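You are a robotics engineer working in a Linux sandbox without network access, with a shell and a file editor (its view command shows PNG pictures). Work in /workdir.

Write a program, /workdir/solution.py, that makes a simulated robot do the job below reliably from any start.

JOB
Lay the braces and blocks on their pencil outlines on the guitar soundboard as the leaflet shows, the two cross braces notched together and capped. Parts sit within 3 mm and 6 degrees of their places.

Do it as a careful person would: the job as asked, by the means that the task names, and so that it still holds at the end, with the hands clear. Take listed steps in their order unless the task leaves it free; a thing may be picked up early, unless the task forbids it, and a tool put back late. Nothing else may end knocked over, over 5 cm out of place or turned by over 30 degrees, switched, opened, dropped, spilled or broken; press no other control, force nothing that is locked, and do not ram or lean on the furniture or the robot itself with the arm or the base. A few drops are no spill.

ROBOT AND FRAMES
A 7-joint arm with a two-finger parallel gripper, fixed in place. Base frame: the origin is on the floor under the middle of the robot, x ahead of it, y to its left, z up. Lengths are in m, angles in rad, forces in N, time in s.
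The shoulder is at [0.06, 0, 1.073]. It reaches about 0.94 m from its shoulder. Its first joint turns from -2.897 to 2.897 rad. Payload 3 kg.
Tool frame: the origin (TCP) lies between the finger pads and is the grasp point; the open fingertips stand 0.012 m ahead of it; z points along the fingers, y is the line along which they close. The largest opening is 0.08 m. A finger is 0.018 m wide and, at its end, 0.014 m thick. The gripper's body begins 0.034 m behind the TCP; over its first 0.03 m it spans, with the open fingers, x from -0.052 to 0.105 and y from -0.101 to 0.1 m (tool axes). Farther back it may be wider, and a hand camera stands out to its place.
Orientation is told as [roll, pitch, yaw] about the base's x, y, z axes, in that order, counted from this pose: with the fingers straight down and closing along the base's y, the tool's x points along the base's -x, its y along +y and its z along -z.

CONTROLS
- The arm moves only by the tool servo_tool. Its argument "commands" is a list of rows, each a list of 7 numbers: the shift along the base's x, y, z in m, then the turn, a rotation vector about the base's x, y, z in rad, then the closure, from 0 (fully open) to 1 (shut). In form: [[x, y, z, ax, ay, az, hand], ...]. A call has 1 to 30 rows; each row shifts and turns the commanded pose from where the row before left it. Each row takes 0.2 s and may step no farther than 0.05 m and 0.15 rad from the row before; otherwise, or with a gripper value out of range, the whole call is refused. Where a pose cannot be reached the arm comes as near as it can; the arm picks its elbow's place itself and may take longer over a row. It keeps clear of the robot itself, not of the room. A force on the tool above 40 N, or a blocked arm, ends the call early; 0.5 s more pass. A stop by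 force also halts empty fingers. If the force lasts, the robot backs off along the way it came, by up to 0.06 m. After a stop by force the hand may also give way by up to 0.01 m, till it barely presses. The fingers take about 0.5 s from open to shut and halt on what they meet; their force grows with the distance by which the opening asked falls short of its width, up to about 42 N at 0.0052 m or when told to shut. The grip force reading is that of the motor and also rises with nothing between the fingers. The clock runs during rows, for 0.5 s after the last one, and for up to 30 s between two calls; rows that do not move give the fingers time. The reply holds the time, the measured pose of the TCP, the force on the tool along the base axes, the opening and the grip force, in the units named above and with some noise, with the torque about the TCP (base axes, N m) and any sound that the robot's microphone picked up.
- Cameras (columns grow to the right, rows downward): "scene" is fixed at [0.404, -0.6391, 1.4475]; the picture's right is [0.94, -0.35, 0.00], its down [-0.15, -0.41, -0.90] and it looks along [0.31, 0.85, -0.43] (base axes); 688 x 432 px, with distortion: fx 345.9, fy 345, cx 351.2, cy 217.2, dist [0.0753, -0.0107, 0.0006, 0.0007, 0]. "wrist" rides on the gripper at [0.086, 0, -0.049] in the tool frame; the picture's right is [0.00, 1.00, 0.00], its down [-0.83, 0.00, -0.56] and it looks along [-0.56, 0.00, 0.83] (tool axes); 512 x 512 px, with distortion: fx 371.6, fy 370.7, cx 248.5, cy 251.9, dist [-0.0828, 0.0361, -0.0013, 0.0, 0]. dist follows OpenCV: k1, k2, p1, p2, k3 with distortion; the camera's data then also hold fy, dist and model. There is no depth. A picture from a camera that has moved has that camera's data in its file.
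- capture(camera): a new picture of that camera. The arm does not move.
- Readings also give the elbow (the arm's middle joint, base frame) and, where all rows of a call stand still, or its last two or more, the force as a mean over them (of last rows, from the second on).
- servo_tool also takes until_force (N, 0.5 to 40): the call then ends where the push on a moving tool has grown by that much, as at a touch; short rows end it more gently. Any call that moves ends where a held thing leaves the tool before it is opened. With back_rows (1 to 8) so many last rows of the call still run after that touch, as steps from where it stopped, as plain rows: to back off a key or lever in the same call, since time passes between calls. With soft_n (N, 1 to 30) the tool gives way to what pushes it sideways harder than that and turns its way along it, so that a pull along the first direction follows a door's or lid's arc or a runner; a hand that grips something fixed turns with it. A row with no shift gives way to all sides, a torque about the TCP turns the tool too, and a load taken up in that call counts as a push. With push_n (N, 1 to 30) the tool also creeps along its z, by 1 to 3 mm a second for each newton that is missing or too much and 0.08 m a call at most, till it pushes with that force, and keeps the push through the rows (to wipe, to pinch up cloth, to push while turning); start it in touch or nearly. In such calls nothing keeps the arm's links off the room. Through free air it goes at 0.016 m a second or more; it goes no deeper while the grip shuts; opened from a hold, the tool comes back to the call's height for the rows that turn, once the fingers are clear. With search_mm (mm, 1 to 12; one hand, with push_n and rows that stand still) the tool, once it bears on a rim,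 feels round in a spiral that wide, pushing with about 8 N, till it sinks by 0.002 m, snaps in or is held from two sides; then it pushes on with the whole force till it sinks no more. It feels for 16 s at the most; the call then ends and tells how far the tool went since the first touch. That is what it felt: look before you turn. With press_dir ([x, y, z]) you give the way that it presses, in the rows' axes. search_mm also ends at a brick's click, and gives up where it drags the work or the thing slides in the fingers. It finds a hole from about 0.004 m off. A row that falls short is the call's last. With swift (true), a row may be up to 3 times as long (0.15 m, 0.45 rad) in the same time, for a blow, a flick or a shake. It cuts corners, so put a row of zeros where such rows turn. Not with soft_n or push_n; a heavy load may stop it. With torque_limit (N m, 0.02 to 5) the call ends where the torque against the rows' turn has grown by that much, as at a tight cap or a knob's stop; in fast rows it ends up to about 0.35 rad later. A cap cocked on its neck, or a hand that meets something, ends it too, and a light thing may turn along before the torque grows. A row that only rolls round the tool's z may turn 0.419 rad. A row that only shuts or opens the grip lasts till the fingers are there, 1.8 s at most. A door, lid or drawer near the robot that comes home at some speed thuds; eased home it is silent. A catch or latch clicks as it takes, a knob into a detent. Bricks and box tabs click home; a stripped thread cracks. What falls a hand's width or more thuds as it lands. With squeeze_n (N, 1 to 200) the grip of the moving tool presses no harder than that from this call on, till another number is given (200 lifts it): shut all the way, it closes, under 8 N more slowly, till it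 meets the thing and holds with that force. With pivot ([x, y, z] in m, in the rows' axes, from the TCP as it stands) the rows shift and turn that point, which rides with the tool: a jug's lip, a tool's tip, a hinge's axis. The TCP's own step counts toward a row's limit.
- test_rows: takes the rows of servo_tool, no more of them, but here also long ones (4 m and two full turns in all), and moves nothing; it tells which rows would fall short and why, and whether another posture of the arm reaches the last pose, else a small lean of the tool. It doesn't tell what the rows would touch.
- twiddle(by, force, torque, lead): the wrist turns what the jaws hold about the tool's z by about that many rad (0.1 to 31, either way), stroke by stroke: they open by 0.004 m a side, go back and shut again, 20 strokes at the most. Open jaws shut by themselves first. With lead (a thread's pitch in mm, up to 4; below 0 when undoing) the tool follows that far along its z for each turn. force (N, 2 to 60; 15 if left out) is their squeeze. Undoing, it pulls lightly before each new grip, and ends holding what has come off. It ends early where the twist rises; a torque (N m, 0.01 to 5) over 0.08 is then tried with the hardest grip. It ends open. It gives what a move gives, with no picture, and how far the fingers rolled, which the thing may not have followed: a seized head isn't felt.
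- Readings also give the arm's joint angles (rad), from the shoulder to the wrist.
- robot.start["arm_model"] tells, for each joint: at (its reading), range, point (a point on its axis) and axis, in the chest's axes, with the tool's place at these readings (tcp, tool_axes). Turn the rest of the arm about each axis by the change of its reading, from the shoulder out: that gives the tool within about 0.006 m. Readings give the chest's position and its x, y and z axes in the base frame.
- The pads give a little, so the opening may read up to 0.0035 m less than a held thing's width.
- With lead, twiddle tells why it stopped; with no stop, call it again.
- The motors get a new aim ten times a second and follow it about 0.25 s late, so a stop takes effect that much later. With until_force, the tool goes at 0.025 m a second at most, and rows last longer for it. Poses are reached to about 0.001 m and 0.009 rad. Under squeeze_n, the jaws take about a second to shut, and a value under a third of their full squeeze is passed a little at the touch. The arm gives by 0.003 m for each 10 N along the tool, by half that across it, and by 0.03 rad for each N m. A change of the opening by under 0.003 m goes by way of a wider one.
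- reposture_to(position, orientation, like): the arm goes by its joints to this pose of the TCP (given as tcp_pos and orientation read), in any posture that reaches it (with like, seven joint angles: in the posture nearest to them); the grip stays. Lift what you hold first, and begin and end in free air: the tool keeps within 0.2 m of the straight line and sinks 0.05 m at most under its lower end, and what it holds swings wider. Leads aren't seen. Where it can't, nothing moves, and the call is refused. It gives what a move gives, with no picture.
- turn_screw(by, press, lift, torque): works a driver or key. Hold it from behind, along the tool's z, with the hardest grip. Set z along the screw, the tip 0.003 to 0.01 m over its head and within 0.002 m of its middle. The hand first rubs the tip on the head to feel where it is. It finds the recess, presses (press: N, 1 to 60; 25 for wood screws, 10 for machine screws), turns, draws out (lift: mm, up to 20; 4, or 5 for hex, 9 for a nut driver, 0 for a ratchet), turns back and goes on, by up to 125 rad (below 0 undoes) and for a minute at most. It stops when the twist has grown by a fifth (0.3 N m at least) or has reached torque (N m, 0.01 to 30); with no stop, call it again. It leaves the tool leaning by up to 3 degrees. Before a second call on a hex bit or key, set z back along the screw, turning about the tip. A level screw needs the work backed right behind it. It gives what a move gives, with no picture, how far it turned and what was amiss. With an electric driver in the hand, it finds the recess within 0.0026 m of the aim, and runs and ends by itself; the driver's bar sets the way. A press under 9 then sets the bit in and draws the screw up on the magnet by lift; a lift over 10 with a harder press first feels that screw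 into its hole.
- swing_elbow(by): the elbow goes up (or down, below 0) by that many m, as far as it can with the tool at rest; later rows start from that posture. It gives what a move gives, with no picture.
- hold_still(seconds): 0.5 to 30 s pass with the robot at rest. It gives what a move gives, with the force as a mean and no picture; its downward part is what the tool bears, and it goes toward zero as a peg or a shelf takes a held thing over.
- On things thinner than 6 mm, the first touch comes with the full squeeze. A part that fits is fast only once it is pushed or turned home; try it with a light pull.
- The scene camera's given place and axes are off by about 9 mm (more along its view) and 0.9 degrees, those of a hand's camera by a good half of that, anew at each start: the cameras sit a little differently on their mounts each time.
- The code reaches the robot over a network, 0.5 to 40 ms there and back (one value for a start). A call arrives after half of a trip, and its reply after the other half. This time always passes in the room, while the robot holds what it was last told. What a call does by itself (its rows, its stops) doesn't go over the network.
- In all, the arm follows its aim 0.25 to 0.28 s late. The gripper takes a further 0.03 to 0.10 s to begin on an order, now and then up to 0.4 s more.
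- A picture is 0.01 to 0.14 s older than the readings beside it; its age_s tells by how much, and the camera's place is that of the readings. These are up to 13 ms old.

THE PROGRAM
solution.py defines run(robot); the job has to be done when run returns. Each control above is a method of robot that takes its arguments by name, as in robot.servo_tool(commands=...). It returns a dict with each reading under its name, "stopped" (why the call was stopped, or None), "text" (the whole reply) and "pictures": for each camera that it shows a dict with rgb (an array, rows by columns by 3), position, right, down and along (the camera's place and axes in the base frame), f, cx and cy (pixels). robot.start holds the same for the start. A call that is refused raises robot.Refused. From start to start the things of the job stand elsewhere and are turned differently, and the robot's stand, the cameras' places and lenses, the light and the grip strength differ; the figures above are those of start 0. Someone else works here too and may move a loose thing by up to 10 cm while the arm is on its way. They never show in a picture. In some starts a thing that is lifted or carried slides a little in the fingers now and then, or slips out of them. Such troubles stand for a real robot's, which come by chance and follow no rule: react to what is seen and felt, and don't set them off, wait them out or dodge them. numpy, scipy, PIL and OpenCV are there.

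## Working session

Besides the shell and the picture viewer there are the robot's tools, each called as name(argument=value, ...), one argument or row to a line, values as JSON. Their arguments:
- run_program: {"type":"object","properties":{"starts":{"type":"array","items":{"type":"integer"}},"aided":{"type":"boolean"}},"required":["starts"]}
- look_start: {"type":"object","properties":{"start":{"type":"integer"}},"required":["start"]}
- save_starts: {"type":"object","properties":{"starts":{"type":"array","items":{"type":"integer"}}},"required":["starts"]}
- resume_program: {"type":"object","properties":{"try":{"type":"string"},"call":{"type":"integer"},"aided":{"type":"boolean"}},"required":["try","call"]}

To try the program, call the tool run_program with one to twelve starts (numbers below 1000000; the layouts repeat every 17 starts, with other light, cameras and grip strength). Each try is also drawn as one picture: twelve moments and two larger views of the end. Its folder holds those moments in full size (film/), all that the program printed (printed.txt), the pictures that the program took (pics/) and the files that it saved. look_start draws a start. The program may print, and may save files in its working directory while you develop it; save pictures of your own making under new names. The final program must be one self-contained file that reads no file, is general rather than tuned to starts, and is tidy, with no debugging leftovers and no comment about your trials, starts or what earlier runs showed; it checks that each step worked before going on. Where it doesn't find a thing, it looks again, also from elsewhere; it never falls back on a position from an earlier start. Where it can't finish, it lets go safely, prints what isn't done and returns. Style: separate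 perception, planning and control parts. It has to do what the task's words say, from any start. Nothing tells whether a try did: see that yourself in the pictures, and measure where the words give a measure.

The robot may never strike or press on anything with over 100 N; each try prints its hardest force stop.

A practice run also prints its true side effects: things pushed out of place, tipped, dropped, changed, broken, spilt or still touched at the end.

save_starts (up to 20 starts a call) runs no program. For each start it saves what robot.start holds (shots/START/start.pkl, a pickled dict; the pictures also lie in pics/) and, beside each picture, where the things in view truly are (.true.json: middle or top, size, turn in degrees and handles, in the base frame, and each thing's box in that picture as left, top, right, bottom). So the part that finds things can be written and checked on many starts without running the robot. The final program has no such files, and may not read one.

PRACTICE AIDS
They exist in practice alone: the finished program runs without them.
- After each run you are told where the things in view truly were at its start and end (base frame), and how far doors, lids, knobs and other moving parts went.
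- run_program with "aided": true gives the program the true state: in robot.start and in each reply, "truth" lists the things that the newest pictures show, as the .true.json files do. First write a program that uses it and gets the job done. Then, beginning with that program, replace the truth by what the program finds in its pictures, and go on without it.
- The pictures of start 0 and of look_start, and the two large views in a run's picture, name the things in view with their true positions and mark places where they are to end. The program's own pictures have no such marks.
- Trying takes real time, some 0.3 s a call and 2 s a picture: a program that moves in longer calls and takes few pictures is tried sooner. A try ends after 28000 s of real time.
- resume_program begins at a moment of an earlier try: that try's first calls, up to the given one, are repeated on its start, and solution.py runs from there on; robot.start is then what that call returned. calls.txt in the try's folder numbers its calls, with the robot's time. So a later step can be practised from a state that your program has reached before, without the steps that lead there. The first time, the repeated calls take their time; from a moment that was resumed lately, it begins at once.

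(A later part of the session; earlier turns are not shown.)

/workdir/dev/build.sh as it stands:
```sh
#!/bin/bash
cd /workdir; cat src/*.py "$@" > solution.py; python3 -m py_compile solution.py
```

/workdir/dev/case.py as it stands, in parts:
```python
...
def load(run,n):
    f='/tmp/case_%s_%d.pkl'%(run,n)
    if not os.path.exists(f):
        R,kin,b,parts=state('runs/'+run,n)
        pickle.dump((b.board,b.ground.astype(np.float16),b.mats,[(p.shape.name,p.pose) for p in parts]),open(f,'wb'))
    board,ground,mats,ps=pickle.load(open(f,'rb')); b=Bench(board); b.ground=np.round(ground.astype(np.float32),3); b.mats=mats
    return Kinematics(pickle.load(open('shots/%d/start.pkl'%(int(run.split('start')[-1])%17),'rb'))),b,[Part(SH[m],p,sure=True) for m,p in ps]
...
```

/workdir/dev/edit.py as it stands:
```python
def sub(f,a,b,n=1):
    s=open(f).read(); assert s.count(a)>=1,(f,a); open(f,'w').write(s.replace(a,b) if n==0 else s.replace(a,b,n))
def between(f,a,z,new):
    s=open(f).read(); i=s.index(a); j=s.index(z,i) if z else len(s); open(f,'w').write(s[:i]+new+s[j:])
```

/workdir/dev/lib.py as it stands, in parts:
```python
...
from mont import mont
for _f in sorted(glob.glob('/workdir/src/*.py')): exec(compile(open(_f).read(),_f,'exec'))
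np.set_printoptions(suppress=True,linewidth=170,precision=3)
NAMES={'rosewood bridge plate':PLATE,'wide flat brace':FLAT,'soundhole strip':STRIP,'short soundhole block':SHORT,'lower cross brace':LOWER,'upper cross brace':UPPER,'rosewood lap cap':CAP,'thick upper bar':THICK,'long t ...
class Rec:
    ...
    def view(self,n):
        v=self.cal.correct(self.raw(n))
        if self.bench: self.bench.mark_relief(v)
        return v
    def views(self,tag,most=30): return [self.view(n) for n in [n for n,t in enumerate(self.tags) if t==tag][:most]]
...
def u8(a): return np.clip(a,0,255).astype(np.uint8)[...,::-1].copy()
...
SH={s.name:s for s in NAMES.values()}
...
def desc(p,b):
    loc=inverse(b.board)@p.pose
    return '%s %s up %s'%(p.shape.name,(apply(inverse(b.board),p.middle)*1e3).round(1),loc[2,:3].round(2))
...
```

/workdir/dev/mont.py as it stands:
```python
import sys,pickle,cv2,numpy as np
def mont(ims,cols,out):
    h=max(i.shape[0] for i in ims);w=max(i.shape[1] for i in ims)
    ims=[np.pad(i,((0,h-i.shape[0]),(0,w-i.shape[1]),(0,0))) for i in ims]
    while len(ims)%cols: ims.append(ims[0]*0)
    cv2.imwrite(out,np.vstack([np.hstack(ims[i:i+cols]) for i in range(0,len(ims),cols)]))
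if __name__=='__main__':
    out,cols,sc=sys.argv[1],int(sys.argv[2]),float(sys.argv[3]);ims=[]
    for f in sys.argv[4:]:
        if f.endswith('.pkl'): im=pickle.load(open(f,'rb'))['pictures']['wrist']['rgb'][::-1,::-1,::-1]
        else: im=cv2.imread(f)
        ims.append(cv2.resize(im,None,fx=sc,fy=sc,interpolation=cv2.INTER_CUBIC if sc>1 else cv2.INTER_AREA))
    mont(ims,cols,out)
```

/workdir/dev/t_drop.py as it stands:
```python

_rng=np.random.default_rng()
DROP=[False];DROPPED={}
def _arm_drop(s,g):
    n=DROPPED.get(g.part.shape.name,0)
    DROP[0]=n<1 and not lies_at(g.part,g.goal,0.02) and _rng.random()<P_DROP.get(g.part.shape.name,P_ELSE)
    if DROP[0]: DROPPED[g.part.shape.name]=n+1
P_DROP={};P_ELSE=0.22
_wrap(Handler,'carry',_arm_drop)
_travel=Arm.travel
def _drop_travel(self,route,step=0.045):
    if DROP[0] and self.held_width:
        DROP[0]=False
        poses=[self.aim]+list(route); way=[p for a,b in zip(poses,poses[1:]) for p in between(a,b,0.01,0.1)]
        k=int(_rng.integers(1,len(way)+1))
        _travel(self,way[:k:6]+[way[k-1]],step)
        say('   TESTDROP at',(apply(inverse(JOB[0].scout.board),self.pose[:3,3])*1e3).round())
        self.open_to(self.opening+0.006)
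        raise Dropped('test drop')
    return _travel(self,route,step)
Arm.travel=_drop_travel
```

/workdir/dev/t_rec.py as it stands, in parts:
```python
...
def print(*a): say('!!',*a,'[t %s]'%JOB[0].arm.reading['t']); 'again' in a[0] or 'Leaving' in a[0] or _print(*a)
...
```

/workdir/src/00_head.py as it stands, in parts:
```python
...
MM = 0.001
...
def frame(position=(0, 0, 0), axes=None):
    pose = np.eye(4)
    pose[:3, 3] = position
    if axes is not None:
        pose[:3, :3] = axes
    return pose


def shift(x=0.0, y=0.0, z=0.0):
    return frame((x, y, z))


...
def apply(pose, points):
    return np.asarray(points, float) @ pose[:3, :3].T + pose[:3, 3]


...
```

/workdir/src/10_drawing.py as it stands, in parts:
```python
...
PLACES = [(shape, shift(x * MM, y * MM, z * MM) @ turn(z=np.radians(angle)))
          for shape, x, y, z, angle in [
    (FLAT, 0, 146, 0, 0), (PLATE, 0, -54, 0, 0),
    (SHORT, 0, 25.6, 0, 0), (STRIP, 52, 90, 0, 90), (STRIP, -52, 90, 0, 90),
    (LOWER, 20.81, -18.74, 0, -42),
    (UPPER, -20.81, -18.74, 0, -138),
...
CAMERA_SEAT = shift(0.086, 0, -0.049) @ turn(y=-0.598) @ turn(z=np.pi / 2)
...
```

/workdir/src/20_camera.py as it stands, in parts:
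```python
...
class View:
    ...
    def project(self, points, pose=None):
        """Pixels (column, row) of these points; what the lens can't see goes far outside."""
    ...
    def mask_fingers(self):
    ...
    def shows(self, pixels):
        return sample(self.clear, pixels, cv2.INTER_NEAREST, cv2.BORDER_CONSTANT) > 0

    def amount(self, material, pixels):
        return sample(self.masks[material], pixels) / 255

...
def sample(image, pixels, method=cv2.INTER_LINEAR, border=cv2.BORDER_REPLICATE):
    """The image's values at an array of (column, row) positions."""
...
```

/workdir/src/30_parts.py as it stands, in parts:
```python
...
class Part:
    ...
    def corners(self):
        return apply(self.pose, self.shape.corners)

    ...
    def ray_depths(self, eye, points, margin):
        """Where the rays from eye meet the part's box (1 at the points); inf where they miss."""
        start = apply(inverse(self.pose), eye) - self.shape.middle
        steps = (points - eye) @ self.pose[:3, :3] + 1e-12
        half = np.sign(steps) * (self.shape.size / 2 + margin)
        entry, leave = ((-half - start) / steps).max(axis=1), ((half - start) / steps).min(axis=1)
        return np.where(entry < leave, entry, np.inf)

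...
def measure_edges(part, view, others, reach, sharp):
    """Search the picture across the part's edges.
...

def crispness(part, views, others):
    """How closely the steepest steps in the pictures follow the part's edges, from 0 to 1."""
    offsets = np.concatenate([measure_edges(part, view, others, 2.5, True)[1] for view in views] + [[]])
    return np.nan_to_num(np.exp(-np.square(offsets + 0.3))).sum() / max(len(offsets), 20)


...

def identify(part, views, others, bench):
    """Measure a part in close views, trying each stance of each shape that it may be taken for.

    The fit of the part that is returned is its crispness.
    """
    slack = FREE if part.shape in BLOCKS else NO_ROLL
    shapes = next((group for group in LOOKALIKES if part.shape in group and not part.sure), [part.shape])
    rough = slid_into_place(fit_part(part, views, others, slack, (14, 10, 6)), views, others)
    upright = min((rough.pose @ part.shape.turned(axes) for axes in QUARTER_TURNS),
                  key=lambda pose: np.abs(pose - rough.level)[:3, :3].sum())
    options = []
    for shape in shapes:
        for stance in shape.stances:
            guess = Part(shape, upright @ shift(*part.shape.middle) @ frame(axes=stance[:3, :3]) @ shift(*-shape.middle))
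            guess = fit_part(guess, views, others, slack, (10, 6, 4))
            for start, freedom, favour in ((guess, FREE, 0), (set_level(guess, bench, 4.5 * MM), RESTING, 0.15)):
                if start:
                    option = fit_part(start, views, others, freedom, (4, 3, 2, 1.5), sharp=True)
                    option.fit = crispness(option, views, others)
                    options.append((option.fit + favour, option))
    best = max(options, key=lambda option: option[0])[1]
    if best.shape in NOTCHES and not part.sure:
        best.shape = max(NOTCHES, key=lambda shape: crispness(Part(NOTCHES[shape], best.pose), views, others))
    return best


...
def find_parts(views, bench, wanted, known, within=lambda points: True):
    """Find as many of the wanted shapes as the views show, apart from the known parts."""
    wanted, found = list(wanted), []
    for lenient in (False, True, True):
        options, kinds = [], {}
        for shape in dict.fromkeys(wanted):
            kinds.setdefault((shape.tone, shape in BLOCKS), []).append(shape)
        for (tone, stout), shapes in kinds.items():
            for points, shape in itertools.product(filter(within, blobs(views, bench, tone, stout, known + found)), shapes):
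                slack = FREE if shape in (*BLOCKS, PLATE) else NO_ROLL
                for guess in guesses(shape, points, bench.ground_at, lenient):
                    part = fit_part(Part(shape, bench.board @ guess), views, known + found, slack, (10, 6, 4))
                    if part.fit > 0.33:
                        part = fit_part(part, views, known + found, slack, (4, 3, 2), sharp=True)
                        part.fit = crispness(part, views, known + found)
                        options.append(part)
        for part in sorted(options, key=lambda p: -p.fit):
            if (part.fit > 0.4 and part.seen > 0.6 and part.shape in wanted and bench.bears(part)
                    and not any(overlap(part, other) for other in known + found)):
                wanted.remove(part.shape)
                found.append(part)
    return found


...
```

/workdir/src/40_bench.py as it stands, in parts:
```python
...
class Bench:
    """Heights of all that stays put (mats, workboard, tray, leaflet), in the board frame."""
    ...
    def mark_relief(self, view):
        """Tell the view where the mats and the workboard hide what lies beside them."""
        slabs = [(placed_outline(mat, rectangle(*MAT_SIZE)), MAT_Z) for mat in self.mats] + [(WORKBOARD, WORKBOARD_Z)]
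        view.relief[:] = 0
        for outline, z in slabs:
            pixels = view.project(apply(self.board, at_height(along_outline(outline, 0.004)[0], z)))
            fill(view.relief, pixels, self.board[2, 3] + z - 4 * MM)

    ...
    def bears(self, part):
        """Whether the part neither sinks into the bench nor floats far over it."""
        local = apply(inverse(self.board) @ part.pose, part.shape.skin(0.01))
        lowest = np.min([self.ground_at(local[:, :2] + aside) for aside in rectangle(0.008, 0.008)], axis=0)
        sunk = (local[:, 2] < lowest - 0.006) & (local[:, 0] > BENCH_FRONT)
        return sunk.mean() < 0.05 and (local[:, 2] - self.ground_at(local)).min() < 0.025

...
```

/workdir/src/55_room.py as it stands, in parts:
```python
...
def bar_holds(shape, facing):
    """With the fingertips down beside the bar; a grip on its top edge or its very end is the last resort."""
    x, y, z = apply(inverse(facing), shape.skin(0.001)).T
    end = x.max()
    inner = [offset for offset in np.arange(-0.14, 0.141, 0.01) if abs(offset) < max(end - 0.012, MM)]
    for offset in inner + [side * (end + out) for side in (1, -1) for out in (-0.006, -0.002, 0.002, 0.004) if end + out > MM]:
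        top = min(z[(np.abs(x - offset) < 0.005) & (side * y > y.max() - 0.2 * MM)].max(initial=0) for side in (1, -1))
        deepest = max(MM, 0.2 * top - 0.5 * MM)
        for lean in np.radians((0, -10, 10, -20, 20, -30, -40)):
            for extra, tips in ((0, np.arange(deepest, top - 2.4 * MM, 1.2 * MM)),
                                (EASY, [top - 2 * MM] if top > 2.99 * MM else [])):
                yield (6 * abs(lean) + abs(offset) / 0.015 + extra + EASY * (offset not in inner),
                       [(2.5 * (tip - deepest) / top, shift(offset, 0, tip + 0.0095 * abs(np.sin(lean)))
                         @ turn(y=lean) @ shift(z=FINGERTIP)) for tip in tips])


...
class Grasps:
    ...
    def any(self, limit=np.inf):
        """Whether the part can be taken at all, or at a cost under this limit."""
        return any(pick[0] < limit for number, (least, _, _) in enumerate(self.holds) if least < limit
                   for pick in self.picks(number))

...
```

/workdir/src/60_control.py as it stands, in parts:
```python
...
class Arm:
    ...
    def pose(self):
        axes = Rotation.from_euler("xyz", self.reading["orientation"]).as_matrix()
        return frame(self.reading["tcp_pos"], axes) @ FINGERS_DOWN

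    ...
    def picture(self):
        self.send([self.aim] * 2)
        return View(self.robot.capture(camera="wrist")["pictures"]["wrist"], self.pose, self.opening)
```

```bash
cd /workdir; sed -n 1,135p src/20_camera.py
```

```text
# ======================================================================================
# Perception: cameras, and where the soundboard lies
# ======================================================================================

class View:
    """One picture and the camera's pose; the hand camera's follows from the tool's pose."""

    def __init__(self, picture, tool=None, opening=None):
        self.tool, self.opening = tool, opening
        axes = np.array([picture["right"], picture["down"], picture["along"]]).T
        self.pose = frame(picture["position"], axes) if tool is None else tool @ CAMERA_SEAT
        self.focal = np.array([picture["f"], picture.get("fy", picture["f"])])
        self.centre = np.array([picture["cx"], picture["cy"]])
        self.lens = np.array(picture.get("dist", np.zeros(5)), float)
        self.matrix = np.vstack([np.c_[np.diag(self.focal), self.centre], (0, 0, 1)])
        self.smooth, self.masks = cv2.GaussianBlur(np.float32(picture["rgb"]), (0, 0), 0.6), {}
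        self.clear = np.ones(self.smooth.shape[:2], np.uint8)
        self.relief = np.zeros(self.clear.shape, np.float32)        # nothing lower than this shows in a pixel
        if tool is not None:
            self.mask_fingers()

    def project(self, points, pose=None):
        """Pixels (column, row) of these points; what the lens can't see goes far outside."""
        pose = self.pose if pose is None else pose
        local = (np.asarray(points, float) - pose[:3, 3]) @ pose[:3, :3]
        depth = np.maximum(local[..., 2], 1e-3)
        x, y = local[..., 0] / depth, local[..., 1] / depth
        r2 = np.minimum(x * x + y * y, 2.0)
        k1, k2, p1, p2, k3 = self.lens
        radial = 1 + r2 * (k1 + r2 * (k2 + r2 * k3))
        near = r2 < 2.0
        return np.stack([x * radial + near * (2 * p1 * x * y + p2 * (r2 + 2 * x * x)),
                         y * radial + near * (p1 * (r2 + 2 * y * y) + 2 * p2 * x * y)],
                        axis=-1) * self.focal + self.centre

    def mask_fingers(self):
        for side in (1, -1):
            inner = self.opening / 2 - 0.0005
            sections = ((0.013, 0, 0.0155), (-0.012, 0, 0.017), (-0.045, 0.002, 0.03))
            for pair in zip(sections, sections[1:]):
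                corners = [(x, side * (inner + y), z) for z, *ys in pair for y in ys
                           for x in (-0.0115, 0.0115)]
                pixels = self.project(apply(self.tool, corners)).astype(np.float32)
                fill(self.clear, cv2.convexHull(pixels)[:, 0], 0)

    def shows(self, pixels):
        return sample(self.clear, pixels, cv2.INTER_NEAREST, cv2.BORDER_CONSTANT) > 0

    def amount(self, material, pixels):
        return sample(self.masks[material], pixels) / 255

    def brightness(self):
        return np.log(self.smooth.sum(axis=2) + 10)

    def sort_colours(self, reference, board):
        """Soft masks of the materials, by their colours beside that of the soundboard."""
        off_board = np.ones_like(self.clear)
        fill(off_board, self.project(apply(board, at_height(along_outline(WORKBOARD, 0.01)[0], 0))), 0)
        red, green, blue = np.moveaxis(np.log((self.smooth + 3) / (reference + 3), dtype=np.float32), 2, 0)
        redness, warmth = red - green, green - blue
        felt = ramp(redness, -0.25, -0.4) * ramp(warmth, -0.25, -0.15)
        pale = (np.abs(redness) < 0.05) & (np.abs(warmth) < 0.06) & (green > -0.7)
        backdrop = np.zeros_like(felt)
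        for patch in hulls(opened(felt > 0.5, 3), 1500) + hulls(opened(pale, 9), 1500):
            fill(backdrop, patch, 1)
        reddish = ramp(redness - np.minimum(0.7 * warmth + 0.13, 0.28), -0.01, 0.07) * ramp(redness, -0.02, 0.04)
        glossy = cv2.morphologyEx(ramp(redness, -0.04, 0) * ramp(warmth, -0.1, -0.14), cv2.MORPH_OPEN, np.ones((3, 3)))
        greyish = backdrop * ramp(redness, -0.38, -0.2) * ramp(warmth + 0.15 * redness, -0.06, -0.11)
        not_red, not_yellow = (1 - widened(opened(off_board * vivid * (green > -2.4), 2), 9)
                               for vivid in (redness > 0.68, warmth + 0.3 * green > 0.62))
        spruce = (ramp(warmth + 0.25 * np.minimum(green + 0.35, 0), 0.13, 0.23) * ramp(redness, -0.2, -0.05)
                  * ramp(redness - 0.2 * warmth, 0.24, 0.18) * ramp(green, -2.2, -1.8) * not_yellow)
        dark = (np.max([reddish, glossy, greyish], axis=0) * not_red * ramp(green, -0.25, -0.4)
                * ramp(green, -2.8, -2.4) * ramp(warmth, -0.35, -0.28))
        fringe = widened(opened(dark > 0.7, 3), 7) * widened(felt, 7) * (1 - felt) * (1 - spruce) * (green < -0.8)
        masks = {"spruce": spruce, "dark": np.maximum(dark, fringe), "felt": felt,
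                 "yellow": ramp(warmth, 0.25, 0.35) * ramp(redness, -0.1, 0),
                 "paper": ramp(green, -0.25, -0.1) * ramp(warmth, -0.06, -0.11)}
        self.masks = {material: np.uint8(255 * mask) for material, mask in masks.items()}


def widened(mask, cells):
    return cv2.dilate(mask, np.ones((cells, cells), np.uint8))


def opened(mask, cells):
    kernel = cv2.getStructuringElement(cv2.MORPH_ELLIPSE, (cells, cells))
    return cv2.morphologyEx(mask.astype(np.uint8), cv2.MORPH_OPEN, kernel)


def hulls(mask, least_area):
    """The convex outlines (column, row) of a mask's patches, the largest first."""
    contours = cv2.findContours(mask.astype(np.uint8), cv2.RETR_EXTERNAL, cv2.CHAIN_APPROX_SIMPLE)[0]
    outlines = sorted(map(cv2.convexHull, contours), key=cv2.contourArea, reverse=True)
    return [outline[:, 0] for outline in outlines if cv2.contourArea(outline) > least_area]


def ramp(values, zero, one):
    return np.clip((values - zero) / (one - zero), 0, 1)


def sample(image, pixels, method=cv2.INTER_LINEAR, border=cv2.BORDER_REPLICATE):
    """The image's values at an array of (column, row) positions."""
    shape = pixels.shape[:-1]
    if not pixels.size:
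        return np.zeros(shape + image.shape[2:], image.dtype)
    grid = np.clip(pixels, -1e4, 1e4).astype(np.float32).reshape(shape[0], -1, 2)
    return cv2.remap(image, grid, None, method, borderMode=border).reshape(shape + image.shape[2:])


class Grid:
    """Square cells over a patch of a horizontal frame; rows go with x and columns with y."""

    def __init__(self, pose, x_range, y_range, cell):
        self.pose, self.cell = pose, cell
        self.origin = np.array([x_range[0], y_range[0]])
        self.shape = tuple(int(round((high - low) / cell)) + 1 for low, high in (x_range, y_range))

    def local(self, rows, columns):
        return np.stack([rows, columns], axis=-1) * self.cell + self.origin

    def points(self, z=0.0):
        return apply(self.pose, at_height(self.local(*np.indices(self.shape)), z))

    def pixels(self, local):
        return ((np.asarray(local)[..., :2] - self.origin) / self.cell)[..., ::-1]

    def patches(self, mask, least_area):
        return [self.local(hull[:, 1], hull[:, 0]) for hull in hulls(mask, least_area / self.cell ** 2)]

    def paint(self, image, polygon, value):
        fill(image, self.pixels(polygon), value)


def match_soundboard(view, around, reach, angles, cell):
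```

```bash
cd /workdir; cat > dev/sv2.py <<'P'
# sv2.py run x y z(mm, board) mask : crops of the survey views round a board point with the mask
exec(open('dev/lib.py').read())
run=sys.argv[1]; R=Rec('runs/'+run); p=apply(R.board,np.array(sys.argv[2:5],float)*MM); m=sys.argv[5]; tag=sys.argv[6] if len(sys.argv)>6 else 'survey'
a=[];b=[]
for v in R.views(tag,18):
    c=v.project(p)
    if (np.abs(c-256)<225).all():
        h=int(sys.argv[7]) if len(sys.argv)>7 else 45; k=100/h; M=np.array([[k,0,(h-c[0])*k],[0,k,(h-c[1])*k]])
        a.append(cv2.warpAffine(u8(v.smooth*1.3),M,(200,200),flags=cv2.INTER_CUBIC)); b.append(np.dstack([cv2.warpAffine(v.masks[m]*v.clear,M,(200,200))]*3))
cv2.imwrite('v/sv.png',np.vstack([np.hstack(a[:7]),np.hstack(b[:7])]))
P
timeout 200 python3 dev/sv2.py 022_start58 -60 315 0 spruce; cp v/sv.png v/sv_a.png;  timeout 200 python3 dev/sv2.py 022_start61 -60 273 0 dark; python3 -c "
import cv2,numpy as np
a=cv2.imread('v/sv_a.png');b=cv2.imread('v/sv.png');w=max(a.shape[1],b.shape[1])
cv2.imwrite('v/sv_ab.png',np.vstack([np.pad(x,((0,0),(0,w-x.shape[1]),(0,0))) for x in (a,b)]))"
```

```text
(no output)
```

View /workdir/v/sv_ab.png

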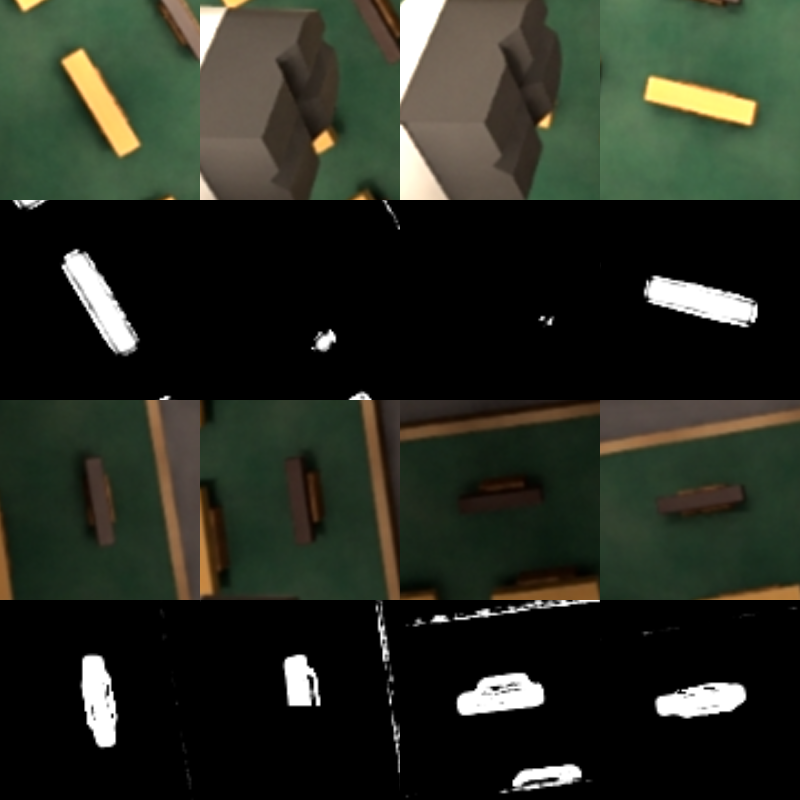

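```bash
cd /workdir; cat > /tmp/fm.py <<'P'
exec(open('dev/lib.py').read())
ims=[]
for run in ('022_start58','022_start61','022_start55'):
    R=Rec('runs/'+run); v=R.views('survey',18)[5 if run!='022_start55' else 8]
    im=u8(v.smooth*1.4); cs=cv2.findContours(1-v.clear,cv2.RETR_EXTERNAL,cv2.CHAIN_APPROX_NONE)[0]; cv2.drawContours(im,cs,-1,(0,0,255),1); ims.append(im[256:]); print(v.opening)
    del R
cv2.imwrite('v/fm.png',cv2.resize(np.vstack(ims),None,fx=1.5,fy=1.5))
P
timeout 200 python3 /tmp/fm.py
```

```text
0.0799
0.0799
0.0801
```

View /workdir/v/fm.png

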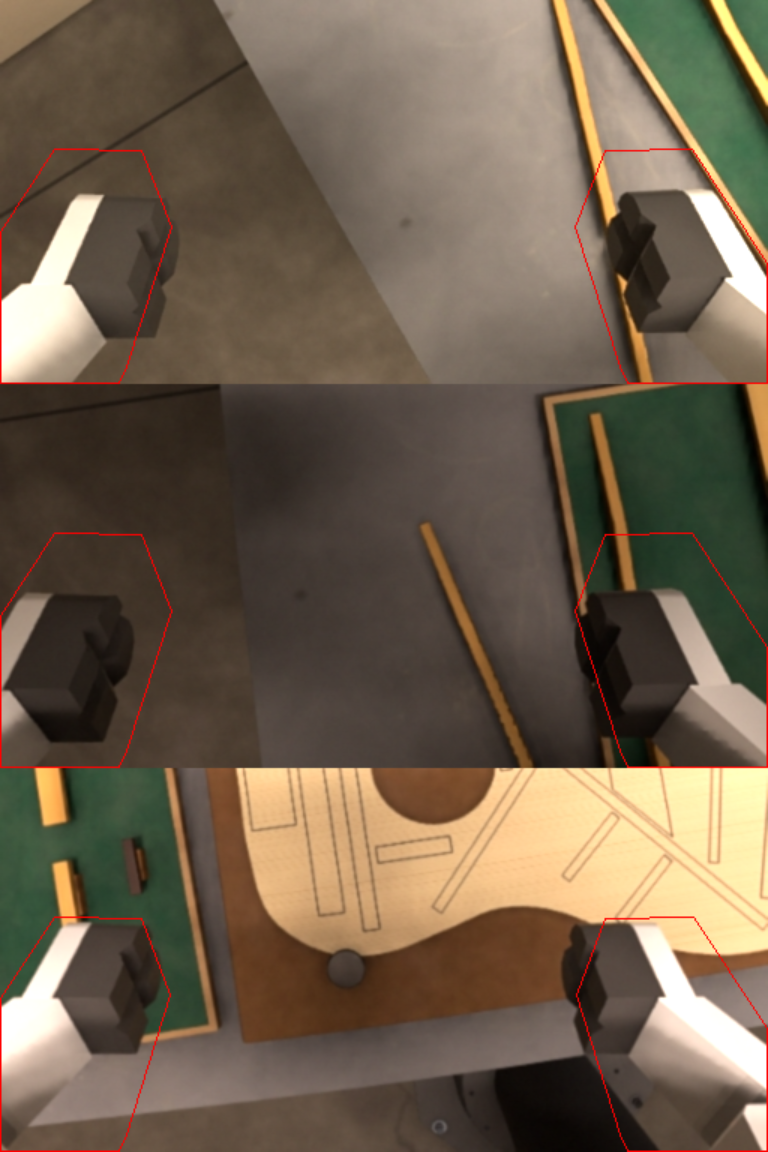

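```bash
cd /workdir; sed -n 135,246p src/20_camera.py
```

```text
def match_soundboard(view, around, reach, angles, cell):
    """Best (score, board pose) for the pale guitar shape on its dark workboard."""
    patch = Grid(np.eye(4), *zip(WORKBOARD.min(axis=0), WORKBOARD.max(axis=0)), cell)
    template = np.zeros(patch.shape, np.float32)
    patch.paint(template, SOUNDBOARD, 1)
    patch.paint(template, SOUNDHOLE, 0)
    green = np.log(view.smooth[..., 1] + 10)
    best = (-1.0, around)
    for angle in angles:
        grid = Grid(around @ turn(z=angle), *zip(WORKBOARD.min(axis=0) - reach,
                                                 WORKBOARD.max(axis=0) + reach), cell)
        pixels = view.project(grid.points())
        image = np.where(view.shows(pixels), sample(green, pixels), np.median(green))
        scores = cv2.matchTemplate(image.astype(np.float32), template, cv2.TM_CCOEFF_NORMED)
        scores[cv2.matchTemplate(image.astype(np.float32), template - template.mean(),
                                 cv2.TM_CCORR) < 0.05 * template.size] = -1
        row, column = np.unravel_index(scores.argmax(), scores.shape)
        if scores[row, column] > best[0]:
            best = (scores[row, column], grid.pose @ shift(row * cell - reach, column * cell - reach))
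    return best


def find_soundboard(view, around, reach):
    _, rough = match_soundboard(view, around, reach, np.radians(np.arange(0, 360, 10)), 0.008)
    return match_soundboard(view, rough, 0.016, np.radians(np.arange(-8, 8.1, 1)), 0.002)


def peak_offsets(response):
    """Per row: the index of the greatest value, refined by a parabola, and whether it is inside."""
    top = response.argmax(axis=1)
    inside = (top > 0) & (top < response.shape[1] - 1)
    top = np.clip(top, 1, response.shape[1] - 2)
    before, at, after = (response[np.arange(len(top)), top + i] for i in (-1, 0, 1))
    return top + np.clip((before - after) / (2 * (before + after - 2 * at) - 1e-9), -1, 1), inside


def find_marks(view, board, polygons, reach, pencil):
    """Find pencil lines, or edges that are bright on their left, near where they should be.

    Gives their points in the board frame, the pixels found and the directions across.
    """
    points, directions = (at_height(np.vstack(a), 0) for a in
                          zip(*(along_outline(p, 0.008) for p in polygons)))
    pixels = view.project(apply(board, points))
    along = unit(view.project(apply(board, points + MM * directions)) - pixels)
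    across = along[:, ::-1] * (-1, 1)
    steps = np.arange(-reach - 2, reach + 2.01, 0.25)
    line = pixels[:, None] + across[:, None] * steps[:, None]
    brightness = view.brightness()
    values = np.mean([sample(brightness, line + along[:, None] * t, cv2.INTER_CUBIC)
                      for t in (-1.5, 0, 1.5)], axis=0)
    if pencil:
        response, least = (values[:, :-16] + values[:, 16:]) / 2 - values[:, 8:-8], 0.05
    else:
        response, least = values[:, :-16] - values[:, 16:], 0.45
    index, inside = peak_offsets(response)
    good = inside & (response.max(axis=1) > least) & view.shows(line).all(axis=1)
    return points[good], (pixels + across * (index * 0.25 - reach)[:, None])[good], across[good]


def sight_board(view, board):
    """The board's pose as this one view has it, from its rim and pencil lines; None if unclear."""
    rim = [SOUNDBOARD, SOUNDHOLE[::-1]]
    outlines = [placed_outline(place, shape.footprint) for shape, place in PLACES if shape is not CAP]
    for polygons, reach, slack in ((rim, 24, 0.003), (rim, 8, 0.01), (outlines, 3, 0.05), (outlines, 1.5, 0.05)):
        points, found, across = find_marks(view, board, polygons, reach, polygons is outlines)
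        if len(points) < (30 if polygons is rim else 150):
            return None

        def residuals(step):
            return ((view.project(apply(board @ twist(step), points)) - found) * across).sum(axis=1)

        step = robust_fit(residuals, np.zeros(6), [0.02, 0.02, 0.02, slack, slack, 0.05], 0.3)
        error, board = np.median(np.abs(residuals(step))), board @ twist(step)
    return board if error < 0.3 else None


class Calibration:
    """The hand camera's true seat and the board's pose, from the pencil drawing in several views."""

    def __init__(self, views, board):
        self.seat, self.board = CAMERA_SEAT, board
        for _ in range(2):
            sightings = []
            for view in views:
                view.pose = view.tool @ self.seat
                seen = sight_board(view, self.board)
                if seen is not None:
                    sightings.append((view.tool, inverse(seen) @ view.pose))
            if len(sightings) < 4:
                raise Trouble("the soundboard's pencil lines aren't in view")

            def poses(values):
                return CAMERA_SEAT @ twist(values[:6]), board @ shift(*values[6:9]) @ turn(z=values[9])

            def residuals(values):
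                seat, trial = poses(values)
                slips = [inverse(tool) @ trial @ camera @ inverse(seat) for tool, camera in sightings]
                return np.concatenate([np.r_[slip[:3, 3], 0.2 * rotation_vector(slip)] for slip in slips])

            self.seat, self.board = poses(robust_fit(residuals, np.zeros(10), [0.05] * 10, 0.5 * MM, rounds=6))
        face = Grid(self.board, (-0.08, 0.08), (-0.17, 0), 0.004).points().reshape(-1, 3)
        self.colour = np.median(np.vstack([sample(v.smooth, v.project(face))[v.shows(v.project(face))]
                                           for v in views]), axis=0)

    def correct(self, view):
        view.pose = view.tool @ self.seat
        view.sort_colours(self.colour, self.board)
        return view
```

```bash
cd /workdir; cp -r src src_bak5; cat dev/edit.py; python3 - <<'P'
exec(open('dev/edit.py').read())
f='src/20_camera.py'
sub(f,'''        if tool is not None:
            self.mask_fingers()
''','''        if tool is not None:
            self.mount(CAMERA_SEAT)
''')
sub(f,'''        self.pose = frame(picture["position"], axes) if tool is None else tool @ CAMERA_SEAT
''','''        self.pose = frame(picture["position"], axes)
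''')
sub(f,'''    def mask_fingers(self):
        for side in (1, -1):''','''    def mount(self, seat):
        """Put the camera on this seat on the hand, and mask the fingers as it sees them from there."""
        self.pose, self.clear[:] = self.tool @ seat, 1
        for side in (1, -1):''')
sub(f,'''                view.pose = view.tool @ self.seat
                seen''','''                view.mount(self.seat)
                seen''')
sub(f,'''        view.pose = view.tool @ self.seat
        view.sort''','''        view.mount(self.seat)
        view.sort''')
P
timeout 200 python3 /tmp/fm.py
```

```text
def sub(f,a,b,n=1):
    s=open(f).read(); assert s.count(a)>=1,(f,a); open(f,'w').write(s.replace(a,b) if n==0 else s.replace(a,b,n))
def between(f,a,z,new):
    s=open(f).read(); i=s.index(a); j=s.index(z,i) if z else len(s); open(f,'w').write(s[:i]+new+s[j:])
0.0799
0.0799
0.0801
```

View /workdir/v/fm.png

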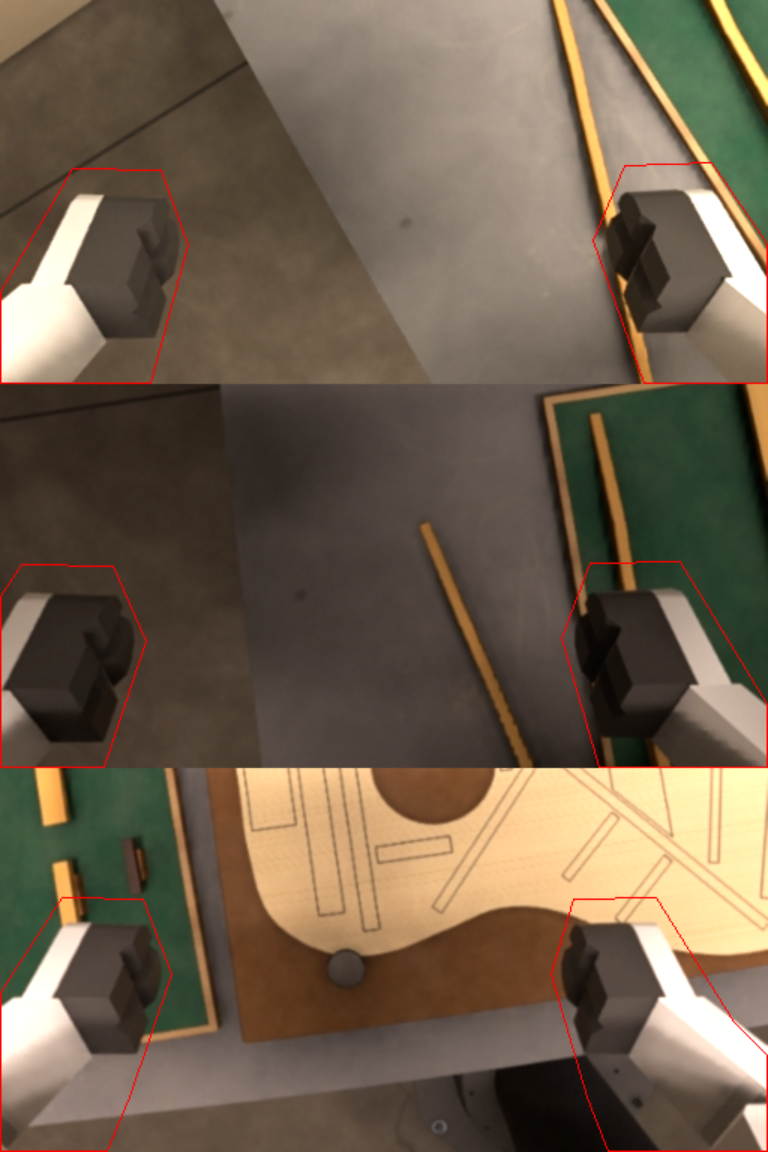

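```bash
cd /workdir; python3 - <<'P'
exec(open('dev/edit.py').read())
f='src/30_parts.py'
between(f,'def crispness(','def identify(','''def wood_along(part, views, others, stations):
    """At these stations on the line through the part's ends: 1 where the views show its wood, -1 where they don't."""
    ends = part.shape.corners[np.abs(part.shape.corners[:, 0]) > 0.49 * part.shape.size[0]]
    spine = apply(part.pose, np.outer(stations, (1, 0, 0)) + (0, 0, ends[:, 2].max() - MM))
    votes = np.zeros(len(spine))
    for view in views:
        pixels = view.project(spine)
        shown = view.shows(pixels) & (sample(view.relief, pixels, cv2.INTER_NEAREST) < spine[:, 2])
        for other in others:
            shown &= other.ray_depths(view.pose[:3, 3], spine, MM) > (1e6 if other.shape.tone == part.shape.tone else 1)
        votes += shown * (2 * view.amount(part.shape.tone, pixels) - 1)
    return np.clip(votes, -1, 1)


def crispness(part, views, others):
    """How closely the steepest steps in the pictures follow the part's edges, from 0 to 1.

    It is marked down where the wood runs on past an end, as the part may be a piece of a longer one.
    """
    offsets = np.concatenate([measure_edges(part, view, others, 2.5, True)[1] for view in views] + [[]])
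    beyond = part.shape.size[0] / 2 + np.arange(3, 10) * MM
    runs_on = part.shape.tone == "spruce" and any(
        wood_along(part, views, others + [part], end * beyond).mean() > 0.6 for end in (1, -1))
    return np.nan_to_num(np.exp(-np.square(offsets + 0.3))).sum() / max(len(offsets), 20) * (0.6 if runs_on else 1)


def slid_into_place(part, views, others):
    """The part, shifted along its length if its wood is plainly seen to lie farther along."""
    length, step = part.shape.size[0], 2 * MM
    count = round(length / step)
    votes = wood_along(part, views, others, np.arange(3 * count + 1) * step - 1.5 * length)
    offsets = np.arange(-count, count + 1) * step
    scores = np.convolve(votes, np.ones(count + 1), "valid") * step - 0.02 * np.abs(offsets)
    if part.shape.tone != "spruce" or scores.max() < scores[count] + 0.008:
        return part
    return replace(part, pose=part.pose @ shift(offsets[scores.argmax()]))


''')
sub('src/55_room.py','deepest = max(MM, 0.2 * top - 0.5 * MM)','deepest = np.clip(0.25 * top, MM, 2.5 * MM)')
P
cat > dev/surv2.py <<'P'
# surv2.py runs... : first survey against the parts as first measured closely in the run
exec(open('dev/lib.py').read())
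for run in sys.argv[1:]:
    R=Rec(run); vs=R.views('survey',18); b=Bench(R.board,vs); R.bench=b
    for v in vs: b.mark_relief(v)
    t=time.time(); parts=find_parts(vs,b,[s for s,_ in PLACES],[])
    ref=[Part(NAMES[t['name']],shift(*t['centre'])@shift(*-NAMES[t['name']].middle)) for t in R.truth]
    ref+=[Part(SH[n],p) for st in R.r.get('states',[]) for n,p,s in st[1] if s]
    odd=[p for p in parts if not any(q.shape is p.shape and np.linalg.norm(q.middle-p.middle)<0.004 for q in ref)]
    print(run[-11:],len(parts),'%.0fs'%(time.time()-t),'low',['%s %.2f/%.1f'%(p.shape.name[:7],p.fit,p.seen) for p in parts if p.fit<0.58 or p.seen<2],'odd',[desc(p,b)[:50]+' %.2f'%p.fit for p in odd],flush=True); del R,vs
P
(timeout 560 python3 dev/surv2.py runs/022_start5{1..6} > /tmp/a1.txt 2>&1 &  timeout 560 python3 dev/surv2.py runs/022_start5{7..9} runs/022_start6{0..2} > /tmp/a2.txt 2>&1; wait); cat /tmp/a1.txt /tmp/a2.txt | cut -c1-420
```

```text
022_start51 17 28s low ['lap cap 0.51/3.9'] odd ['upper cross brace [-40.5 476.   -8.4] up [0.05 0.  0.72', 'lower cross brace [  8.5 361.9  -4.9] up [0. 0. 1. 0.59']
022_start52 17 28s low [] odd []
022_start53 17 23s low ['lap cap 0.58/4.2'] odd []
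022_start54 17 26s low ['tail bl 0.50/6.3'] odd []
022_start55 17 26s low [] odd []
022_start56 17 26s low ['lap cap 0.57/5.7'] odd []
022_start57 17 27s low [] odd []
022_start58 17 27s low [] odd ['soundhole strip [-60.6 315.3  -1.3] up [-0.01  0.  0.76', 'short soundhole block [-185.9  -25.6  -19.9] up [- 0.67']
022_start59 17 24s low [] odd []
022_start60 17 25s low ['lap cap 0.56/4.4', 'short s 0.55/5.4'] odd []
022_start61 17 26s low ['neck bl 0.56/6.0', 'short s 0.55/4.7', 'lap cap 0.48/1.2'] odd ['lap cap [ 358.4 -669.1  -20.9] up [0.01 0.04 1.  ] 0.48']
022_start62 17 27s low [] odd []
```

```bash
cd /workdir; python3 - <<'P'
exec(open('dev/edit.py').read())
f='src/30_parts.py'
sub(f,'''    wanted, found = list(wanted), []
    for lenient in (False, True, True):''','''    def merit(part):
        return part.fit * min(1, 0.4 + part.seen / 4) * (part.seen > 0.6)

    wanted, found = list(wanted), []
    for lenient, least in ((False, 0.42), (True, 0.38), (True, 0.32)):''')
sub(f,'''        for part in sorted(options, key=lambda p: -p.fit):
            if (part.fit > 0.4 and part.seen > 0.6 and part.shape in wanted and bench.bears(part)''','''        for part in sorted(options, key=merit, reverse=True):
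            if (merit(part) > least and part.shape in wanted and bench.bears(part)''')
P
grep -n -B6 -A12 "didn't shut" runs/022_start59/log.txt | cut -c1-150; grep -n "squeeze" runs/022_start59/replies.txt | head -8; grep -n -B7 -A3 "met something" runs/022_start52/log.txt | cut -c1-150
```

```text
56-  examined soundhole strip [52.3 89.3  3. ] yaw -90.0 tilt 0.0 fit 0.75 err None None t 483.7 pic 68
57-PLACE 4 soundhole strip
58-  examined soundhole strip [-108.4  320.9   -1. ] yaw -176.7 tilt 0.0 fit 0.79 err None None t 498.2 pic 71
59-  take soundhole strip [-0.  0. 13.] lean 0/0 open 0.022 cost 0.2 to [-52.  90.   0.]
60-   feel False [-0.43  0.03  0.23] [ 0.01 -0.11 -0.03] [0.1, -0.6, 0.5]
61-   feel False [-0.23 -0.07 -1.27] [ 0.01 -0.11 -0.03] [0.3, -0.9, 0.0]
62:!! Trying again: the fingers didn't shut on the soundhole strip. [t 514.9]
63-PLACE 4 soundhole strip
64-  examined soundhole strip [-108.2  320.7   -1. ] yaw -176.6 tilt 0.0 fit 0.80 err None None t 530.1 pic 75
65-  take soundhole strip [-12.1   0.   14.5] lean 10/10 open 0.022 cost 1.9 to [-52.  90.   0.]
66-   feel False [ 0.09 -0.92  1.36] [-0.11  0.02 -0.11] [-0.3, 0.1, 0.6]
67-   feel False [-0.21  0.78 -0.24] [-0.23  0.01 -0.09] [0.1, 0.1, 0.5]
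68-  held w 8.6 f 22.7 [ 9.2  0.  16.5]
69-   feel False [-1.38 -1.26  0.6 ] [ 0.06  0.11 -0.27] [-0.4, -0.1, -0.2]
70-   feel True [-0.58  0.44  5.6 ] [0.06 0.11 0.25] [0.6, 0.0, 0.1]
71-PLACE 4 soundhole strip
72-   CALL 420 swing_elbow t 568.1 stopped: None F [-0.9, -0.1, 0.1] z [0.5405, 0.1814, 0.8537]
73-  examined soundhole strip [-52.8  90.4   3. ] yaw -90.0 tilt 0.0 fit 0.84 err None None t 578.9 pic 79
74-PLACE 5 lower cross brace
110:110 servo_tool {'squeeze_n': 20} t 148.2 st None F [-0.1, -1.0, 1.1] p [0.6786, 0.4203, 0.7726]
159:159 servo_tool {'squeeze_n': 20} t 214.8 st None F [-0.4, -0.6, -0.2] p [0.6959, 0.3744, 0.7741]
221:221 servo_tool {'squeeze_n': 20} t 302.1 st None F [0.2, 0.2, 0.6] p [0.6788, 0.5004, 0.7655]
288:288 servo_tool {'squeeze_n': 20} t 389.2 st None F [1.0, -0.7, 0.2] p [0.5935, 0.167, 0.7776]
333:333 servo_tool {'squeeze_n': 20} t 449.9 st None F [-0.4, 0.3, -0.5] p [0.5465, 0.4141, 0.7733]
380:380 servo_tool {'squeeze_n': 20} t 511.2 st None F [0.0, 0.9, 0.8] p [0.4772, 0.4092, 0.7718]
405:405 servo_tool {'squeeze_n': 20} t 545.3 st None F [1.3, 0.6, -0.5] p [0.489, 0.4103, 0.7745]
458:458 servo_tool {'squeeze_n': 20} t 619.9 st None F [-0.4, -1.0, 0.5] p [0.4055, 0.4485, 0.7572]
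29-  take short soundhole block [ 2.1 -0.  14.8] lean 10/10 open 0.014 cost 7.6 to [ 32. 352. -12.]
30-!! Trying again: the short soundhole block has been moved. [t 290.8]
31-PLACE 2 short soundhole block
32-  examined short soundhole block [-184.    12.7  -19.5] yaw 51.9 tilt 0.0 fit 0.68 err None None t 307.4 pic 46
33-  take short soundhole block [ 2.1 -0.  14.8] lean 10/10 open 0.014 cost 10.1 to [ 32. 352. -12.]
34-   feel False [ 1.2  -0.61 -0.3 ] [0.04 0.19 0.05] [-0.8, -1.0, -0.1]
35-   feel True [ 1.8  -0.11  2.4 ] [-0.24 -0.17  0.01] [0.4, 0.4, -0.1]
36:!! Trying again: the fingers met something over the short soundhole block. [t 343.8]
37-PLACE 2 short soundhole block
38-  examined short soundhole block [-184.    12.7  -19.5] yaw 51.5 tilt 0.0 fit 0.66 err None None t 361.1 pic 50
39-  take short soundhole block [-9.9  0.  15.8] lean 20/20 open 0.019 cost 12.0 to [ 32. 352. -12.]
```

```bash
cd /workdir; ls rec/*.pkl | tr '\n' ' '; (timeout 570 python3 dev/surv2.py runs/022_start61 {0..7} > /tmp/a1.txt 2>&1 &  timeout 570 python3 dev/surv2.py {8..16} > /tmp/a2.txt 2>&1; wait); cat /tmp/a1.txt /tmp/a2.txt | cut -c1-330
```

```text
rec/0.pkl rec/1.pkl rec/10.pkl rec/102.pkl rec/103.pkl rec/109.pkl rec/11.pkl rec/12.pkl rec/13.pkl rec/14.pkl rec/15.pkl rec/16.pkl rec/17.pkl rec/2.pkl rec/21.pkl rec/23.pkl rec/24.pkl rec/28.pkl rec/3.pkl rec/32.pkl rec/4.pkl rec/5.pkl rec/6.pkl rec/7.pkl rec/8.pkl rec/9.pkl 022_start61 17 26s low ['neck bl 0.56/6.0', 'short s 0.55/4.7', 'lap cap 0.46/4.9'] odd []
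0 17 21s low ['tail bl 0.39/1.8'] odd ['finger brace [-118.3 -286.6   -7. ] up [-0.01 -0.  0.89', 'tail block [-178.7 -334.7   25.2] up [-0.29 -0.15  0.39']
1 15 35s low ['lap cap 0.58/3.1'] odd ['finger brace [-117.1 -286.5   -7.3] up [0.02 0.    0.83']
2 17 29s low [] odd ['finger brace [-117.4 -286.6   -8. ] up [0. 0. 1.] 0.80']
3 17 26s low [] odd ['finger brace [-117.5 -287.1   -7.4] up [-0.  0.  1 0.85', 'soundhole strip [-129.9  316.1    2.9] up [-0.01   0.70']
4 17 25s low [] odd ['finger brace [-117.7 -286.9   -6.7] up [-0.02  0.  0.87']
5 17 23s low ['lap cap 0.58/3.5'] odd []
6 16 29s low ['neck bl 0.48/2.0'] odd ['finger brace [-117.7 -286.5   -7.2] up [ 0. -0.  1 0.83']
7 16 26s low ['long to 0.79/1.4'] odd ['finger brace [-117.3 -286.7   -8.3] up [ 0. -0.  1 0.87']
8 16 19s low ['upper c 0.81/2.0'] odd []
9 16 19s low ['long to 0.70/1.9'] odd ['finger brace [-117.5 -286.8   -7.6] up [0.01 0.    0.84', 'long tone bar [-173.7 -376.   -13.4] up [-0.    1. 0.70']
10 16 27s low [] odd ['finger brace [-117.6 -287.    -6.9] up [ 0.01 -0.  0.84']
11 17 31s low [] odd ['finger brace [-117.1 -286.4   -6.4] up [0.09 0.    0.61']
12 16 29s low ['lower c 0.81/1.8'] odd ['finger brace [-117.8 -286.9   -7.4] up [-0.01 -0.  0.89']
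13 16 30s low [] odd ['finger brace [-117.5 -286.9   -6.8] up [-0.  0.  1 0.87']
14 15 35s low [] odd ['finger brace [-118.3 -287.2   -6.7] up [-0.01 -0.  0.85']
15 17 26s low ['short s 0.51/2.0'] odd []
16 17 24s low ['short s 0.78/1.9', 'neck bl 0.49/3.3', 'tail bl 0.48/1.7'] odd ['finger brace [-117.8 -286.8   -6.7] up [-0.01 -0.  0.74', 'tail block [-135.5 -479.1    3.3] up [ 0.1 -0.   1 0.48']
```

```bash
cd /workdir; sed -i "s#glob.glob('/workdir/src/\*.py')#glob.glob('/workdir/'+os.environ.get('SRC','src')+'/*.py')#" dev/lib.py; (SRC=src_bak5 timeout 570 python3 dev/surv2.py 0 1 6 7 8  > /tmp/a1.txt 2>&1 & SRC=src_bak5 timeout 570 python3 dev/surv2.py 9 10 12 13 14 > /tmp/a2.txt 2>&1; wait); cat /tmp/a1.txt /tmp/a2.txt | cut -c1-130; python3 - <<'P'
import pickle
for i in (1,6,14): 
    r=pickle.load(open(f'rec/{i}.pkl','rb')); print(i,[l['tag'] for l in r['log']].count('survey'))
P
```

```text
0 16 25s low ['neck bl 0.83/2.0'] odd ['finger brace [-118.2 -286.6   -7. ] up [-0.01 -0.  0.88']
1 15 26s low ['lap cap 0.58/3.2'] odd ['finger brace [-117.2 -286.5   -7.3] up [0.02 0.    0.83']
6 16 23s low ['neck bl 0.45/2.0'] odd ['finger brace [-117.7 -286.5   -7.2] up [-0. -0.  1 0.82']
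7 17 18s low ['long to 0.45/1.3', 'short s 0.43/1.4'] odd ['finger brace [-117.3 -286.7   -8.3] up [ 0. -0.  1 0.87', 'long tone b
8 16 24s low ['upper c 0.80/2.0'] odd []
9 16 28s low ['long to 0.65/1.9'] odd ['finger brace [-117.6 -286.8   -7.6] up [0.01 0.    0.84', 'long tone bar [-173.7 -377.1  -
10 16 23s low [] odd ['finger brace [-117.6 -287.    -6.9] up [ 0.01 -0.  0.84']
12 16 20s low ['lower c 0.80/1.8'] odd ['finger brace [-117.8 -286.9   -7.4] up [-0.02 -0.  0.89']
13 16 21s low [] odd ['finger brace [-117.5 -286.9   -6.8] up [-0.  0.  1 0.86']
14 16 28s low ['tail bl 0.64/1.2'] odd ['finger brace [-118.3 -287.2   -6.7] up [-0.01 -0.  0.84', 'tail block [-189.  -128.1   -1
1 8
6 8
14 8
```

```bash
cd /workdir; rm -f runs/01[0-7]_*/pics.pkl; rm -rf runs/0[01]*/pics; dev/build.sh dev/t_rec.py dev/t_drop.py; du -sh runs
```

```text
11G	runs
```

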